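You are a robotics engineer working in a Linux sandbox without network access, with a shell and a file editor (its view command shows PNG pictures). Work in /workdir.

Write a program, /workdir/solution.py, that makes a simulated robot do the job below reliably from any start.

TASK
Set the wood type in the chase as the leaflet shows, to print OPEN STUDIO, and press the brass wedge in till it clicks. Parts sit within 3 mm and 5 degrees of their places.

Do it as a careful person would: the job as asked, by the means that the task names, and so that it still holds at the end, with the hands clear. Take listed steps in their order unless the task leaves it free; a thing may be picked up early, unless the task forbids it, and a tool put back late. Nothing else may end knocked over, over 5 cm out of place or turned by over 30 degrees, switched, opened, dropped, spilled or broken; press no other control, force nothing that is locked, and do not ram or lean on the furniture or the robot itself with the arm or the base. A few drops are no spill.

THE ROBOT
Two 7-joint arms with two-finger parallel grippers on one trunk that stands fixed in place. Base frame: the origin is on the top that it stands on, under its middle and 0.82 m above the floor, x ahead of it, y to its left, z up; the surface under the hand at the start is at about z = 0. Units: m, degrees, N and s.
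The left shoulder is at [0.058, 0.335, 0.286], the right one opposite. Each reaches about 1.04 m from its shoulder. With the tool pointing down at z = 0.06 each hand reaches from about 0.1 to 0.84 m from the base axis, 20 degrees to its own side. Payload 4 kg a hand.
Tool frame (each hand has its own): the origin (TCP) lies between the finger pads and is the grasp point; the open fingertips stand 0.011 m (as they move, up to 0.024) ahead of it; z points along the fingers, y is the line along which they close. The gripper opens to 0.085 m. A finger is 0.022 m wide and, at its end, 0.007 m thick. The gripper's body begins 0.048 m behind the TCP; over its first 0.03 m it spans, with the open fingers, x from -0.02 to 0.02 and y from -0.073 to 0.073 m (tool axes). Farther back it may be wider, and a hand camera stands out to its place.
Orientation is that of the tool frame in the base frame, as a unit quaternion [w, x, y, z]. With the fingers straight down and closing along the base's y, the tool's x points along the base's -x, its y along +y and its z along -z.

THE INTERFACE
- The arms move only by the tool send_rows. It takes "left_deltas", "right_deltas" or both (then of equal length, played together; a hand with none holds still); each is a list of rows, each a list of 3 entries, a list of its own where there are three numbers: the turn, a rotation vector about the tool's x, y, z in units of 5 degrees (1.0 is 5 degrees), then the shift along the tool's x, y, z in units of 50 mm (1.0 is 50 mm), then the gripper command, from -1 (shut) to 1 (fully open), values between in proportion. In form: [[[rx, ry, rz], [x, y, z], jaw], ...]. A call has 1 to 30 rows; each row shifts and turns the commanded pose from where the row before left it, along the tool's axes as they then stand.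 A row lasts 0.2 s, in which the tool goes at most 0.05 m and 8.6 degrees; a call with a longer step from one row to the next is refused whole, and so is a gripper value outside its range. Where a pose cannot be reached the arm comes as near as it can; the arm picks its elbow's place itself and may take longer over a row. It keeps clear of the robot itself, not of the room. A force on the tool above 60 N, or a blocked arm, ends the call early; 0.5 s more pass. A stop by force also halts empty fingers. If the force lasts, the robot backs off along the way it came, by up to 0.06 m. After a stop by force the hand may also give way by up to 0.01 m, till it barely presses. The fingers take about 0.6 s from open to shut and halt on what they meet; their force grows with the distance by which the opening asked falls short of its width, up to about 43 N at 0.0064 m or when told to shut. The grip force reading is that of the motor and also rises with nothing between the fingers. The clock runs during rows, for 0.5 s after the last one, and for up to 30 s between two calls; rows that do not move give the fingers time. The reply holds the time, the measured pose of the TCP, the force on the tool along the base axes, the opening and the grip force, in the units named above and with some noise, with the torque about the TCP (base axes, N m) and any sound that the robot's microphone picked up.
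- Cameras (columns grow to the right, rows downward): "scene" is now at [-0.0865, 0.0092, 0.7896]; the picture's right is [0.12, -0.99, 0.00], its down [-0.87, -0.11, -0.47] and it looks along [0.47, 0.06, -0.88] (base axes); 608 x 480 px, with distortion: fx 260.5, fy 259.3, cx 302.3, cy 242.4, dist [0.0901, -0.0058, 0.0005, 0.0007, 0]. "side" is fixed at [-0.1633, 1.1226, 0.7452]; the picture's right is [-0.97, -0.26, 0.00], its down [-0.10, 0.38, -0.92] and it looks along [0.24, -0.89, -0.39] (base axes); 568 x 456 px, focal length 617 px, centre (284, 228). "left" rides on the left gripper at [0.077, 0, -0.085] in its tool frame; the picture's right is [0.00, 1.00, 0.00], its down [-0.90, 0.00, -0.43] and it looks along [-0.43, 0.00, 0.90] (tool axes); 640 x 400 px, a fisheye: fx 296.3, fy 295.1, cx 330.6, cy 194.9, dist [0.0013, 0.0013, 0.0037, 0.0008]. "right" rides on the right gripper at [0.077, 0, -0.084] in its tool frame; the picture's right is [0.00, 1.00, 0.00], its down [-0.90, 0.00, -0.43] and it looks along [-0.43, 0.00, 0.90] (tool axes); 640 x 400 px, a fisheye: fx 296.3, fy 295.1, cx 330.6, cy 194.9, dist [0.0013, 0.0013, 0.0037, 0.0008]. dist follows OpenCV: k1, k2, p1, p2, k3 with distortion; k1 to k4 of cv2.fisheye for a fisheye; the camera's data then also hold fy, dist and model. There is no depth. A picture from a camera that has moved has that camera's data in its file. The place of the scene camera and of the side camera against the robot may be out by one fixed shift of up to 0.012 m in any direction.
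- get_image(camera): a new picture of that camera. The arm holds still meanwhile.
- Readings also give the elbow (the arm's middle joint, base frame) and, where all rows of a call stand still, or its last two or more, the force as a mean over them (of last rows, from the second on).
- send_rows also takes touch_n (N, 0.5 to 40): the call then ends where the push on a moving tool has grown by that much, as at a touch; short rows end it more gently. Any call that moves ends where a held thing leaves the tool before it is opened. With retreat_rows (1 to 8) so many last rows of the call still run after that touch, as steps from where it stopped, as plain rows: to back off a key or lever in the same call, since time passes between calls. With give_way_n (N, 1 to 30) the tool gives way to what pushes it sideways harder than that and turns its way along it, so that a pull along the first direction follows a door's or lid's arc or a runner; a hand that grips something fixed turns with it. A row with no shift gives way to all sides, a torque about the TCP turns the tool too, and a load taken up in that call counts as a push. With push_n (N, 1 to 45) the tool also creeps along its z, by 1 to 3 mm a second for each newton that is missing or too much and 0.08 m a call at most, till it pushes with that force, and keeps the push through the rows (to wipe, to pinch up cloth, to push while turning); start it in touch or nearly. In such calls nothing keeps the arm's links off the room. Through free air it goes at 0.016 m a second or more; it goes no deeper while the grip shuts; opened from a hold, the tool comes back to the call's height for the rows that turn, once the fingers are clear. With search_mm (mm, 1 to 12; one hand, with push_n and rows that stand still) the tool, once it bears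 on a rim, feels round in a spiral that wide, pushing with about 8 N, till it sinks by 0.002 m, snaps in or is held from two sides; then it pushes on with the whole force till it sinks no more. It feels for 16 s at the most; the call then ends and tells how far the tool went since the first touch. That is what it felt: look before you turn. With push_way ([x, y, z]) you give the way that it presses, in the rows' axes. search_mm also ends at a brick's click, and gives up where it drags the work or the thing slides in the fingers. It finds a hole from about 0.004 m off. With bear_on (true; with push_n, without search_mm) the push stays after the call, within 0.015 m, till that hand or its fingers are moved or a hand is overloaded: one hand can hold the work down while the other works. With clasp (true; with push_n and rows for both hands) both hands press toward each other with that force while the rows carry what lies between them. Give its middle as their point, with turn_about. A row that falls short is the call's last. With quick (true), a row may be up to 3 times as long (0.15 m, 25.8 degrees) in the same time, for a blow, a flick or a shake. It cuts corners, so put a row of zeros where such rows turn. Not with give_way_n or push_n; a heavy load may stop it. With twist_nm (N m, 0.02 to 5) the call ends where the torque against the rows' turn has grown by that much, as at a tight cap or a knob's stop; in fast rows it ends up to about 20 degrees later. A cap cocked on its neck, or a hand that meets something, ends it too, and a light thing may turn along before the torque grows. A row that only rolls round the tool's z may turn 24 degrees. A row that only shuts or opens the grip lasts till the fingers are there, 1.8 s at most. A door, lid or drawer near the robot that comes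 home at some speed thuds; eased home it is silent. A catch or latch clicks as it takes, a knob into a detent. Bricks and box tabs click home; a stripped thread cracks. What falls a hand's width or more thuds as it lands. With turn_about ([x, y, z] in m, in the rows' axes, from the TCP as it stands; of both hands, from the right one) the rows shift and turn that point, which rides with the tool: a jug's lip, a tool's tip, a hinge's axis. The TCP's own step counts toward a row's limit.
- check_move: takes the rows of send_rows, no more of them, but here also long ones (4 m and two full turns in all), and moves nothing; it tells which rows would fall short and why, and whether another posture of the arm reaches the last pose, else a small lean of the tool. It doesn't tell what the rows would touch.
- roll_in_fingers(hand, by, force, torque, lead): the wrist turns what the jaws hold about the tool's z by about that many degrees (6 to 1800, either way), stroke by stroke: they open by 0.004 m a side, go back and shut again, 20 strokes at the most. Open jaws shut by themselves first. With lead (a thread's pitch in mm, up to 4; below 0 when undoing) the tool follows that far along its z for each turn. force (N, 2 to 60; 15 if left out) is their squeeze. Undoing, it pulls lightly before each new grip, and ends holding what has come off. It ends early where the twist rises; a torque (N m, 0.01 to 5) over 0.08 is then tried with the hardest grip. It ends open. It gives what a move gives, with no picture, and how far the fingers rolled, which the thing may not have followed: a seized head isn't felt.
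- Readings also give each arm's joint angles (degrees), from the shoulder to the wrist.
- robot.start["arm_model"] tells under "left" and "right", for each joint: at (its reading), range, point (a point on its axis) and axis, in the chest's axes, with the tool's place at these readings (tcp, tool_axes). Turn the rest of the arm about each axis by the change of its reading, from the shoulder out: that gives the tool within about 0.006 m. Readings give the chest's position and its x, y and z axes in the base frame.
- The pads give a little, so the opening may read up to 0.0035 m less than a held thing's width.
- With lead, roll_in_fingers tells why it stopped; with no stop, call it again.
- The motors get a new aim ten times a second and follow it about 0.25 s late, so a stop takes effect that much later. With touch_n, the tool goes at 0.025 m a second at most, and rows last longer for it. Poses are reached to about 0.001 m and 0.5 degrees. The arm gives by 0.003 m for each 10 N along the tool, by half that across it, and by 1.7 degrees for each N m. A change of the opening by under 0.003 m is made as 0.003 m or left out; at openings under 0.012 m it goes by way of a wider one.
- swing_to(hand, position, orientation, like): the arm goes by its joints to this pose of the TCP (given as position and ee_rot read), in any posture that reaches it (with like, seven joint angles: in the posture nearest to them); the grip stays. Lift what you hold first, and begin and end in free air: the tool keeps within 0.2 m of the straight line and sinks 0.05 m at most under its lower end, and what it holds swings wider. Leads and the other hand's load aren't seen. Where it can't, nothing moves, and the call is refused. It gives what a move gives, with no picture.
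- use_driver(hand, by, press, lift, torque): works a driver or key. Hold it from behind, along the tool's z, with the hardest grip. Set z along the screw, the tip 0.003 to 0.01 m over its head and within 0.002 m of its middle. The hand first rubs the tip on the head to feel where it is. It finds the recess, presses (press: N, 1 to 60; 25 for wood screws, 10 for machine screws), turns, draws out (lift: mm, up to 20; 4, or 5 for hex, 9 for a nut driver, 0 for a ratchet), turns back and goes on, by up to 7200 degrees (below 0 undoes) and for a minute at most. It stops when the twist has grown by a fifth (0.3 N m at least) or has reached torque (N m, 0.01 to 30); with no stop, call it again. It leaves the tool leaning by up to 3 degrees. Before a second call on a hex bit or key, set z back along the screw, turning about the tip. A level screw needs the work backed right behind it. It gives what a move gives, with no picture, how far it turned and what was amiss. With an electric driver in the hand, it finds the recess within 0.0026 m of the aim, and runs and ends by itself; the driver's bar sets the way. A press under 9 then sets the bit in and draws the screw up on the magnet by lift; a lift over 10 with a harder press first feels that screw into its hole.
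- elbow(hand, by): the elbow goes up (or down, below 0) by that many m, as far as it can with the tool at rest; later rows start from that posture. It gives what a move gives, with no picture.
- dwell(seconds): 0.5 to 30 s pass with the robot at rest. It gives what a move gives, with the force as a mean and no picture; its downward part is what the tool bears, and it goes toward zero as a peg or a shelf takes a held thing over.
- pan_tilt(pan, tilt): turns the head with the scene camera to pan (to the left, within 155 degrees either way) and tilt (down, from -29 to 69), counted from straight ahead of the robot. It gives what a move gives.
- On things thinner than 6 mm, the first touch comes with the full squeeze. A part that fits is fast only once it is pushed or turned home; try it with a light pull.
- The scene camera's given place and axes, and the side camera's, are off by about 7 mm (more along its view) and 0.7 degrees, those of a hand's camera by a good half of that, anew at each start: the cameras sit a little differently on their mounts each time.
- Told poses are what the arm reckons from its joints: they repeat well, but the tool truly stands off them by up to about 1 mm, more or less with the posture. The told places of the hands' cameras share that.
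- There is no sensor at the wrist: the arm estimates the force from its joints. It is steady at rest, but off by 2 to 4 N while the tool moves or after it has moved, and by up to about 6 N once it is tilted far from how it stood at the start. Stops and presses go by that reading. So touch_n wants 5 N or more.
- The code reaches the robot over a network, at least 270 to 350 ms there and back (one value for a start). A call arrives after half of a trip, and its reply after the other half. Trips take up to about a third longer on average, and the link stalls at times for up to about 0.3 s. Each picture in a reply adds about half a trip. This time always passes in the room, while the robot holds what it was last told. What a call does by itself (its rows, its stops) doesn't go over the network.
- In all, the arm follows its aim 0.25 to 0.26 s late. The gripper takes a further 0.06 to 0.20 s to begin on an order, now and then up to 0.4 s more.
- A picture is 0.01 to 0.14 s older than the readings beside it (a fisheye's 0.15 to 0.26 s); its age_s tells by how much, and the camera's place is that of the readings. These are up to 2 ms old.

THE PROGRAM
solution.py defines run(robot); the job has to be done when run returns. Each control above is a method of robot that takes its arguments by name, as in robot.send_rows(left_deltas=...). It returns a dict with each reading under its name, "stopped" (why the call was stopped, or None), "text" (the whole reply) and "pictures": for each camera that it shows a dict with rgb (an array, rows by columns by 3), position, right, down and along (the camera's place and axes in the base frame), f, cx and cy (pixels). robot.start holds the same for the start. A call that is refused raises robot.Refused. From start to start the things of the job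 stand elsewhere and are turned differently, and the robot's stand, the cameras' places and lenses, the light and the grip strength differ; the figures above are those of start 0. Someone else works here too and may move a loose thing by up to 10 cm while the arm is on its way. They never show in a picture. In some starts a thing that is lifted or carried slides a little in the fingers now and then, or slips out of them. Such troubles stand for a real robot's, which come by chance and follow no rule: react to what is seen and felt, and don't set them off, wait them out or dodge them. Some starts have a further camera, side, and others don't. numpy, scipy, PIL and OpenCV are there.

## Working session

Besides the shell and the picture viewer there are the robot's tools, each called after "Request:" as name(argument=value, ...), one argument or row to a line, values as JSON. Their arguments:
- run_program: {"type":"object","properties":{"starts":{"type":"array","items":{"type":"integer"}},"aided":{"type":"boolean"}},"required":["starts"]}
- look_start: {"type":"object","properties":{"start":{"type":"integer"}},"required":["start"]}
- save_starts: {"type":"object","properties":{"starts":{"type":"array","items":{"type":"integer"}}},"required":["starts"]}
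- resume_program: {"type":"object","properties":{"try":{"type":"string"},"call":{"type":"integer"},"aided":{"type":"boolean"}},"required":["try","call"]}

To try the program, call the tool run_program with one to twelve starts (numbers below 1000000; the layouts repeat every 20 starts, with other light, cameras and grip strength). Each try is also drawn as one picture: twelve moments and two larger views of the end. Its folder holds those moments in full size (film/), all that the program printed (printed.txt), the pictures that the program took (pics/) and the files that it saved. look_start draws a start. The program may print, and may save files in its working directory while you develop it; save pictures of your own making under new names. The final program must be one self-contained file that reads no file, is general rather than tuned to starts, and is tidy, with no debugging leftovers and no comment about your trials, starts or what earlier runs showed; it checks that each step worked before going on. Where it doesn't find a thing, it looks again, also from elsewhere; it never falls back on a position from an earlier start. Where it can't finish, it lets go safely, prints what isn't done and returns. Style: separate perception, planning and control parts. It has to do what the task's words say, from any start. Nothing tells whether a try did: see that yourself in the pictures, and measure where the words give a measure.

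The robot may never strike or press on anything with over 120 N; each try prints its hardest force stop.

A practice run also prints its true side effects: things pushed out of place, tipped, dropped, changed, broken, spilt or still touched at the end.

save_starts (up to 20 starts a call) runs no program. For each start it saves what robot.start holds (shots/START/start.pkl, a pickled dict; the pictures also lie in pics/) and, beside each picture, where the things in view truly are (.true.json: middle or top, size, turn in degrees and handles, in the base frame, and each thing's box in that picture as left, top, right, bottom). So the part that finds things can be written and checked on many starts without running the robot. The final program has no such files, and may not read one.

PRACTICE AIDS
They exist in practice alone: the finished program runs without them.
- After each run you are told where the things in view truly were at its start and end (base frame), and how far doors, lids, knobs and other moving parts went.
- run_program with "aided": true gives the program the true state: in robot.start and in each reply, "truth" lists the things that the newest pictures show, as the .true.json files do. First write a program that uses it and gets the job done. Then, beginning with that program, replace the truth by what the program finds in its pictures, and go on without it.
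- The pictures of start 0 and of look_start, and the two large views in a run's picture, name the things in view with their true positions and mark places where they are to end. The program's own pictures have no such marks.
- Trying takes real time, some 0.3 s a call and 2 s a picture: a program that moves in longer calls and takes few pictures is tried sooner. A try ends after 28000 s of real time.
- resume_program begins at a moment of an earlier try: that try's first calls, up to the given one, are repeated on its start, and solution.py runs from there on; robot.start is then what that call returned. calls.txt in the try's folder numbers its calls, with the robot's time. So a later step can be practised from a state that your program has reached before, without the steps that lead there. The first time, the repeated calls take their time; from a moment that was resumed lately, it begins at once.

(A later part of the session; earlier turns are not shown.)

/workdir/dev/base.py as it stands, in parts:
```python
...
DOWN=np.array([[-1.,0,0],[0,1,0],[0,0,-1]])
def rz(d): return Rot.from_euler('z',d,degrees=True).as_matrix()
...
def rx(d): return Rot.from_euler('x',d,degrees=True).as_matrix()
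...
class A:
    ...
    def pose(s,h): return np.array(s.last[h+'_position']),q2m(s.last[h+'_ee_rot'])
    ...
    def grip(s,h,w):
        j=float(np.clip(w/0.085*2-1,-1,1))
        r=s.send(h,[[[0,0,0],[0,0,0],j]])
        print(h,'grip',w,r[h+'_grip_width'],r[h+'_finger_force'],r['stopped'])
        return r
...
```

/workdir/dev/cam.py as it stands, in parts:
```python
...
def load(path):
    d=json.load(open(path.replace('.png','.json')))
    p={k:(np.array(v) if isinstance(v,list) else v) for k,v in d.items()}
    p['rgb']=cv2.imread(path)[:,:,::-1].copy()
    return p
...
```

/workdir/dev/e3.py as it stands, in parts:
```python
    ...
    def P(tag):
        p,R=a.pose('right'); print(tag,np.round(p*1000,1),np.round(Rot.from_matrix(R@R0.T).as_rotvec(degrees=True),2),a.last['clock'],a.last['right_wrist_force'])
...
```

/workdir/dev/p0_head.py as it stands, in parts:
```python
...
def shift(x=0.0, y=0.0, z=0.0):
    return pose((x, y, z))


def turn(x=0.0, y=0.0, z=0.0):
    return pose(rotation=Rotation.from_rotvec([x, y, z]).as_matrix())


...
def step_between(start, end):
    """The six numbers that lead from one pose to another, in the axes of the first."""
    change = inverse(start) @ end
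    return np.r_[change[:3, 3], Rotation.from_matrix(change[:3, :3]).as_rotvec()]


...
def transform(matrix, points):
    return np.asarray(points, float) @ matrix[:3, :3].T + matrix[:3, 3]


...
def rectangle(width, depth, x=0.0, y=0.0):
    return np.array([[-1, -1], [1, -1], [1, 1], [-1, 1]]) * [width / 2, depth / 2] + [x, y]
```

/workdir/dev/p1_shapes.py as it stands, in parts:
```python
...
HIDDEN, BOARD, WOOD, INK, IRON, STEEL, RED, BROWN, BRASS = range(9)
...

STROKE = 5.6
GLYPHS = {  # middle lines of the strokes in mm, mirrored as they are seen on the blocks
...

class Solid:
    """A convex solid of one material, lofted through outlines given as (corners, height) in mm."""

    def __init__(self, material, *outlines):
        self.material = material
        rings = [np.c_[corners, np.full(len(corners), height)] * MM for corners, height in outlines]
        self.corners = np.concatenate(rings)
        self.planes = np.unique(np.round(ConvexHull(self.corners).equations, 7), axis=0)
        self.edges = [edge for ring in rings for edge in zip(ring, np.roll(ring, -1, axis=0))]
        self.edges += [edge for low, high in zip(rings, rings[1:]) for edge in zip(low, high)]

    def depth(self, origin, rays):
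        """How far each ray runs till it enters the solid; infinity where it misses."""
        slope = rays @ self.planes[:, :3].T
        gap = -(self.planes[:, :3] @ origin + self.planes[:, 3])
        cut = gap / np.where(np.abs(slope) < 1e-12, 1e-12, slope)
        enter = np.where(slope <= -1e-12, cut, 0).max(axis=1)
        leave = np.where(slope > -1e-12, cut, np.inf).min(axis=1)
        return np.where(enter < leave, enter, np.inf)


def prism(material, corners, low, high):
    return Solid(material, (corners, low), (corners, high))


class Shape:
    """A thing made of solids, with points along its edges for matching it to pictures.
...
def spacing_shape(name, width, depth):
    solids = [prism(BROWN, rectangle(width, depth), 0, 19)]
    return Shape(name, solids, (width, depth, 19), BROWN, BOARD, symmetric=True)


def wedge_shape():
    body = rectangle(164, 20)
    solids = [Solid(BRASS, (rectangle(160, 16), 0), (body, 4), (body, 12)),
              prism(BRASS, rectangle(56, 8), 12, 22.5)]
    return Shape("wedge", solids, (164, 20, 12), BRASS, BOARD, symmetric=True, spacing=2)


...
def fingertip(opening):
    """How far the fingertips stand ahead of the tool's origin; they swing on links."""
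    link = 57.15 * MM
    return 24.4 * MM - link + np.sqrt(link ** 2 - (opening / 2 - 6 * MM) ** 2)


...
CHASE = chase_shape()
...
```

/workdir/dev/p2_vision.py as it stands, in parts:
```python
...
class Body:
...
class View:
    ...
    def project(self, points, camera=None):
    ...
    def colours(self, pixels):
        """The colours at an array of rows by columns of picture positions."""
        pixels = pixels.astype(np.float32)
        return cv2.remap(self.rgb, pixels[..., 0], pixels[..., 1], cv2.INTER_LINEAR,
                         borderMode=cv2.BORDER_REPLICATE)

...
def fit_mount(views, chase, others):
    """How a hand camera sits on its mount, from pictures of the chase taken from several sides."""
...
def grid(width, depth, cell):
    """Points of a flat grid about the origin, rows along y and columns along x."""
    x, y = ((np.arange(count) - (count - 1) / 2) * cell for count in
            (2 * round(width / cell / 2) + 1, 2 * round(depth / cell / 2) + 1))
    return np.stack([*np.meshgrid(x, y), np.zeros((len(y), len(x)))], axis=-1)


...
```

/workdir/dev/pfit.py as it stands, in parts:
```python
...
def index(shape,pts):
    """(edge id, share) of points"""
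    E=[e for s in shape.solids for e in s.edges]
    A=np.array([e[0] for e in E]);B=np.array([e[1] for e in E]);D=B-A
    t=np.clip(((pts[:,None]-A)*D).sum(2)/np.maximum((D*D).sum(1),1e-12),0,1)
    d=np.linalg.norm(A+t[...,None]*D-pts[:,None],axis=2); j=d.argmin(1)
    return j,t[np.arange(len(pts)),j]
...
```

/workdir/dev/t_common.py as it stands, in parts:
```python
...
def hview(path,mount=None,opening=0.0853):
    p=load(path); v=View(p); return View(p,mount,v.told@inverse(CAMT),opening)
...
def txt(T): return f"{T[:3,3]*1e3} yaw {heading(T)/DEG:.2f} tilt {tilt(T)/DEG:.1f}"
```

View /workdir/pics/a.png

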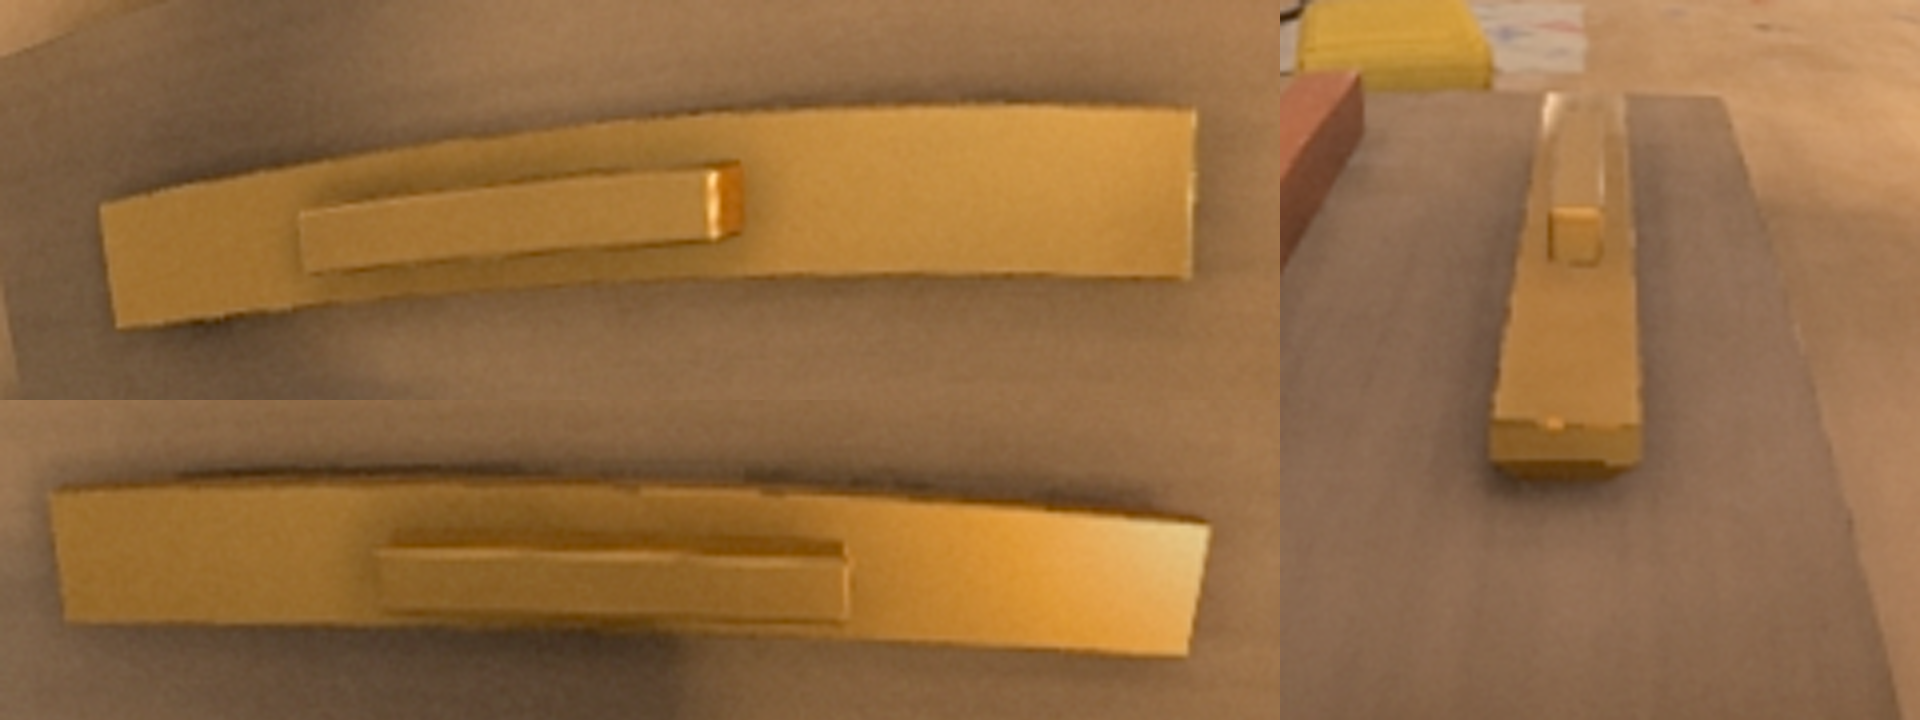

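```bash
cd /workdir/dev; python3 - <<'E'
import re
s=open('p1_shapes.py').read()
a=s.index('STROKE = '); b=s.index('class Solid')
s=s[:a]+'''STROKE = 5.5
GLYPHS = {  # middle lines of the strokes in mm, mirrored as they are seen on the blocks
    "O": [[(5.6, 15.2), (10.2, 10.4), (10.2, -10.4), (5.6, -15.2), (-5.6, -15.2),
           (-10.2, -10.4), (-10.2, 10.4), (-5.6, 15.2), (5.6, 15.2)]],
    "P": [[(10.2, -18), (10.2, 15.2), (-5.6, 15.2), (-10.2, 10.4), (-10.2, 2.7), (-5.6, -2.3),
           (10.2, -2.3)]],
    "E": [[(-12.9, 15.2), (10.2, 15.2), (10.2, -15.2), (-12.9, -15.2)], [(-8.9, 0), (10.2, 0)]],
    "N": [[(-10.2, 18), (-10.2, -18)], [(10.2, 18), (10.2, -18)], [(-10.2, -16), (10.2, 16)]],
    "S": [[(-12, 8.4), (-5.6, 15.2), (5.6, 15.2), (10.2, 10.4), (10.2, 4.6), (5.7, 0.8),
           (-5.7, -0.8), (-10.2, -4.6), (-10.2, -10.4), (-5.6, -15.2), (5.6, -15.2), (12, -8.4)]],
    "T": [[(-12.9, 15.2), (12.9, 15.2)], [(0, 15.2), (0, -18)]],
    "U": [[(-10.2, 18), (-10.2, -10.4), (-5.6, -15.2), (5.6, -15.2), (10.2, -10.4), (10.2, 18)]],
    "D": [[(10.2, 15.2), (10.2, -15.2), (-5.6, -15.2), (-10.2, -10.4), (-10.2, 10.4),
           (-5.6, 15.2), (10.2, 15.2)]],
    "I": [[(0, 18), (0, -18)]],
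    "L": [[(10.2, 18), (10.2, -15.2), (-12.9, -15.2)]],
    "R": [[(10.2, -18), (10.2, 15.2), (-5.6, 15.2), (-10.2, 10.4), (-10.2, 4.2), (-5.6, -0.8),
           (10.2, -0.8)], [(-0.9, -0.8), (-11.1, -17.5)]],
}


'''+s[b:]
s=s.replace('''    solids = [prism(BROWN, rectangle(width, depth), 0, 19)]
''','''    body = rectangle(width + 0.5, depth + 0.5)      # its red bleeds a little in a picture
    solids = [Solid(BROWN, (rectangle(width - 2, depth - 2), 0), (body, 1.5), (body, 19))]
''')
s=s.replace('''(rectangle(160, 16), 0), (body, 4), (body, 12)),
              prism(BRASS, rectangle(56, 8), 12, 22.5)]
    return Shape("wedge", solids, (164, 20, 12),''','''(rectangle(160, 15), 0), (body, 6), (body, 12.5)),
              prism(BRASS, rectangle(60, 8), 12.5, 22.5)]
    return Shape("wedge", solids, (164, 20, 12.5),''')
open('p1_shapes.py','w').write(s)
E
cat > t3.py <<'E'
from t_common import *
d='/workdir/runs/003_start0/pics/'
V=[hview(d+n+'_left.png') for n in '020 022 025 027'.split()]
mount,ch,s=fit_mount(V,Body(CHASE,shift(.292,-.016,.026)@turn(z=-91*DEG)),[])
print(step_between(np.eye(4),mount)*[1e3,1e3,1e3,57.3,57.3,57.3],txt(ch.pose),s)
ims=[]
for n,w,x in (('043',.0405,.011),('043',.0405,.007),('055',0,.011)):
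    v=hview(d+n+'_left.png',mount,w)
    g=grid(.1,.08,.0002); P=np.stack([np.full(g.shape[:2],x),g[...,0],g[...,1]+fingertip(w)-0.03],-1)
    im=(255*(v.colours(v.project(transform(v.tool,P)))/255)**.5).astype('uint8').copy()
    for u in range(0,501,25):
        for k in range(0,401,25): cv2.circle(im,(u,k),1,(0,255,0) if k!=350 and u!=250 else (255,0,0),-1)
    ims.append(im)
cv2.imwrite('../pics/a.png',np.hstack(ims)[:,:,::-1])
E
python3 t3.py; python3 - <<'E'
import pickle,numpy as np
s=pickle.load(open('/workdir/shots/0/start.pkl','rb'))
for h in ('left','right'):
    m=s['arm_model'][h]; P=np.array(m['point']); print(np.linalg.norm(np.diff(P,axis=0),axis=1),np.linalg.norm(P[3]-P[1]),np.linalg.norm(P[5]-P[3]),np.linalg.norm(P[5]-m['tcp']),np.linalg.norm(P[5]-P[1]),m['at'][3])
E
```

```text
[-1.11  0.65 -1.56 -0.57 -0.05  0.02] [288.85 -12.25  25.99] yaw -92.38 tilt 0.0 0.8999576091564222
[0.12841129 0.21050952 0.21049964 0.20851731 0.10593739 0.16740015] 0.4208405398722894 0.3144237586442857 0.3095000646203487 0.5482179676004791 84.08
[0.12841421 0.21044935 0.21050247 0.20845117 0.10593876 0.16750006] 0.4207760924767471 0.31436108219689024 0.30950001615508843 0.5353648942543767 87.17
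```

View /workdir/pics/a.png

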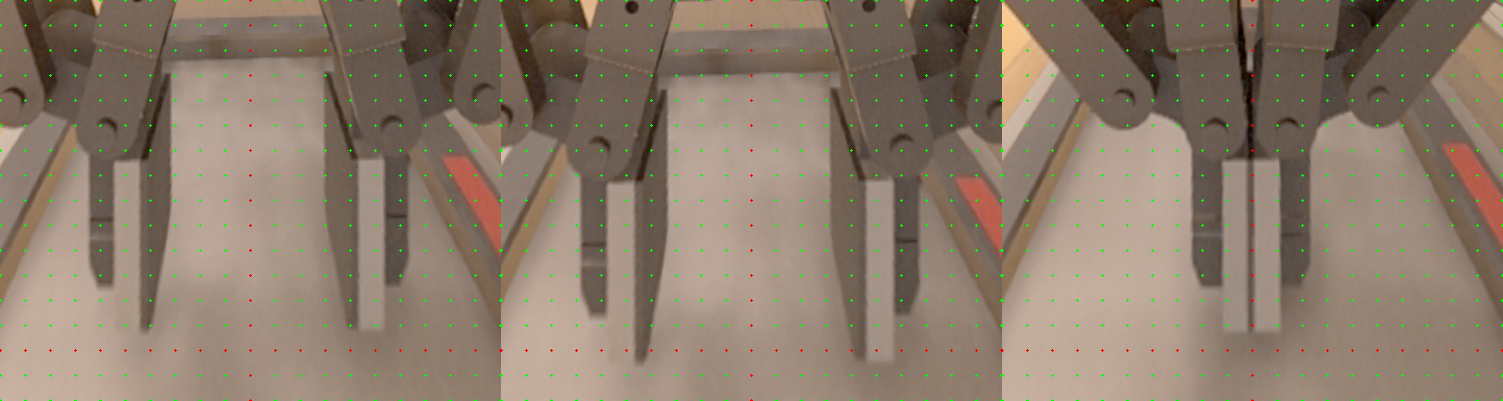

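```bash
cd /workdir; cat > dev/e4.py <<'E'
def run(robot):
    a=A(robot)
    import builtins
    g=a.go
    def go(*x,**k):
        pr=builtins.print; builtins.print=lambda *u,**v:None
        r=g(*x,**k); builtins.print=pr
        return r
    R0=rz(-92)@DOWN
    go('right',[0.33,-0.15,0.28],DOWN)
    go('right',[0.39,-0.19,0.09],R0)
    a.grip('right',0.0)
    x=0.373
    for ov in (4,7,10,13,16,18):
        z=0.045-ov/1000+0.0241
        go('right',[x+0.018,-0.19,0.09],R0)
        go('right',[x+0.018,-0.19,z],R0,step=0.01)
        go('right',[x+0.003,-0.19,z],R0,step=0.003)
        p=a.pose('right')[0]
        go('right',[x+0.018,-0.19,z],R0,step=0.01)
        go('right',[x+0.018,-0.19,0.09],R0)
        t=[t for t in robot.get_image(camera='right')['truth'] if t['name']=='end spacer'][0]
        x=t['centre'][0]+0.02
        print(ov,p,'tip z',p[2]-0.0241,'reach',p[0]-x,t['yaw'])
    go('right',[0.3,-0.1,0.2],R0)
    go('right',[0.3,0.0,0.16],R0)
    go('left',[0.35,0.3,0.25],rz(90)@DOWN)
    go('left',[0.3,0.25,0.2],rz(90)@DOWN)
    go('left',[0.3,0.25,0.2],rz(-0)@DOWN)
    go('left',[0.3,0.25,0.2],rz(-60)@DOWN)
    go('left',[0.3,0.075,0.12],rx(-55)@rz(-88)@DOWN)
    robot.get_image(camera='left')
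    print(a.last['left_position'])
E
cat dev/base.py dev/e4.py | sed '/go(.right.,\[0.3,0.0,0.16\]/,$d' > solution.py; tail -3 solution.py
```

```text
        x=t['centre'][0]+0.02
        print(ov,p,'tip z',p[2]-0.0241,'reach',p[0]-x,t['yaw'])
    go('right',[0.3,-0.1,0.2],R0)
```

Request:
run_program(
  starts=[0],
  aided=true,
)

```text
start 0: the program ran to its end; ended at 50 s after 40 calls; force stops 0; side effects: none; picture: runs/005_start0/film.png
truly, at the start (base frame, m): type chase middle [0.29, -0.013, 0.034], turned -92.0 degrees; letter o block middle [0.298, 0.207, 0.038], turned -92.0 degrees; letter p block middle [0.375, 0.334, 0.038], turned -92.0 degrees; letter e block middle [0.223, 0.145, 0.038], turned -92.0 degrees; letter n block middle [0.3, 0.272, 0.038], turned -92.0 degrees; letter s block middle [0.231, 0.34, 0.038], turned -92.0 degrees; letter t block middle [0.367, 0.139, 0.038], turned -92.0 degrees; letter u block middle [0.372, 0.269, 0.038], turned -92.0 degrees; letter d block middle [0.228, 0.275, 0.038], turned -92.0 degrees; letter i block middle [0.295, 0.142, 0.038], turned -92.0 degrees; letter o block middle [0.226, 0.21, 0.038], turned -92.0 degrees; end spacer middle [0.353, -0.19, 0.036], turned -92.0 degrees; spacing strip middle [0.275, -0.272, 0.036], turned -92.0 degrees; locking wedge middle [0.21, -0.27, 0.037], turned -92.0 degrees; type setting leaflet middle [0.52, -0.134, 0.143], turned -91.0 degrees; filbert brush middle [0.648, 0.253, 0.144], turned 126.0 degrees
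truly, at the end (base frame, m): type chase middle [0.29, -0.013, 0.034], turned -92.0 degrees; letter o block middle [0.298, 0.207, 0.038], turned -92.0 degrees; letter p block middle [0.375, 0.334, 0.038], turned -92.0 degrees; letter e block middle [0.223, 0.145, 0.038], turned -92.0 degrees; letter n block middle [0.3, 0.272, 0.038], turned -92.0 degrees; letter s block middle [0.231, 0.34, 0.038], turned -92.0 degrees; letter t block middle [0.367, 0.139, 0.038], turned -92.0 degrees; letter u block middle [0.372, 0.269, 0.038], turned -92.0 degrees; letter d block middle [0.228, 0.275, 0.038], turned -92.0 degrees; letter i block middle [0.295, 0.142, 0.038], turned -92.0 degrees; letter o block middle [0.226, 0.21, 0.038], turned -92.0 degrees; end spacer middle [0.315, -0.189, 0.036], turned -93.0 degrees; spacing strip middle [0.275, -0.272, 0.036], turned -92.0 degrees; locking wedge middle [0.21, -0.27, 0.037], turned -92.0 degrees; type board middle [0.29, -0.013, 0.013], turned -92.0 degrees; filbert brush middle [0.648, 0.253, 0.144], turned 126.0 degrees
right grip 0.0 0.0 31.2 None
4 [ 0.3765 -0.1897  0.0649] tip z 0.0408 reach 0.006500000000000006 -92.0
7 [ 0.3738 -0.1898  0.0628] tip z 0.0387 reach 0.0038000000000000256 -92.0
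10 [ 0.3733 -0.1899  0.0588] tip z 0.034699999999999995 reach 0.012299999999999978 -93.0
13 [ 0.3645 -0.19    0.0567] tip z 0.032600000000000004 reach 0.012499999999999956 -93.0
16 [ 0.3552 -0.1904  0.0535] tip z 0.0294 reach 0.012199999999999989 -93.0
18 [ 0.347  -0.1903  0.0514] tip z 0.0273 reach 0.011999999999999955 -93.0
```

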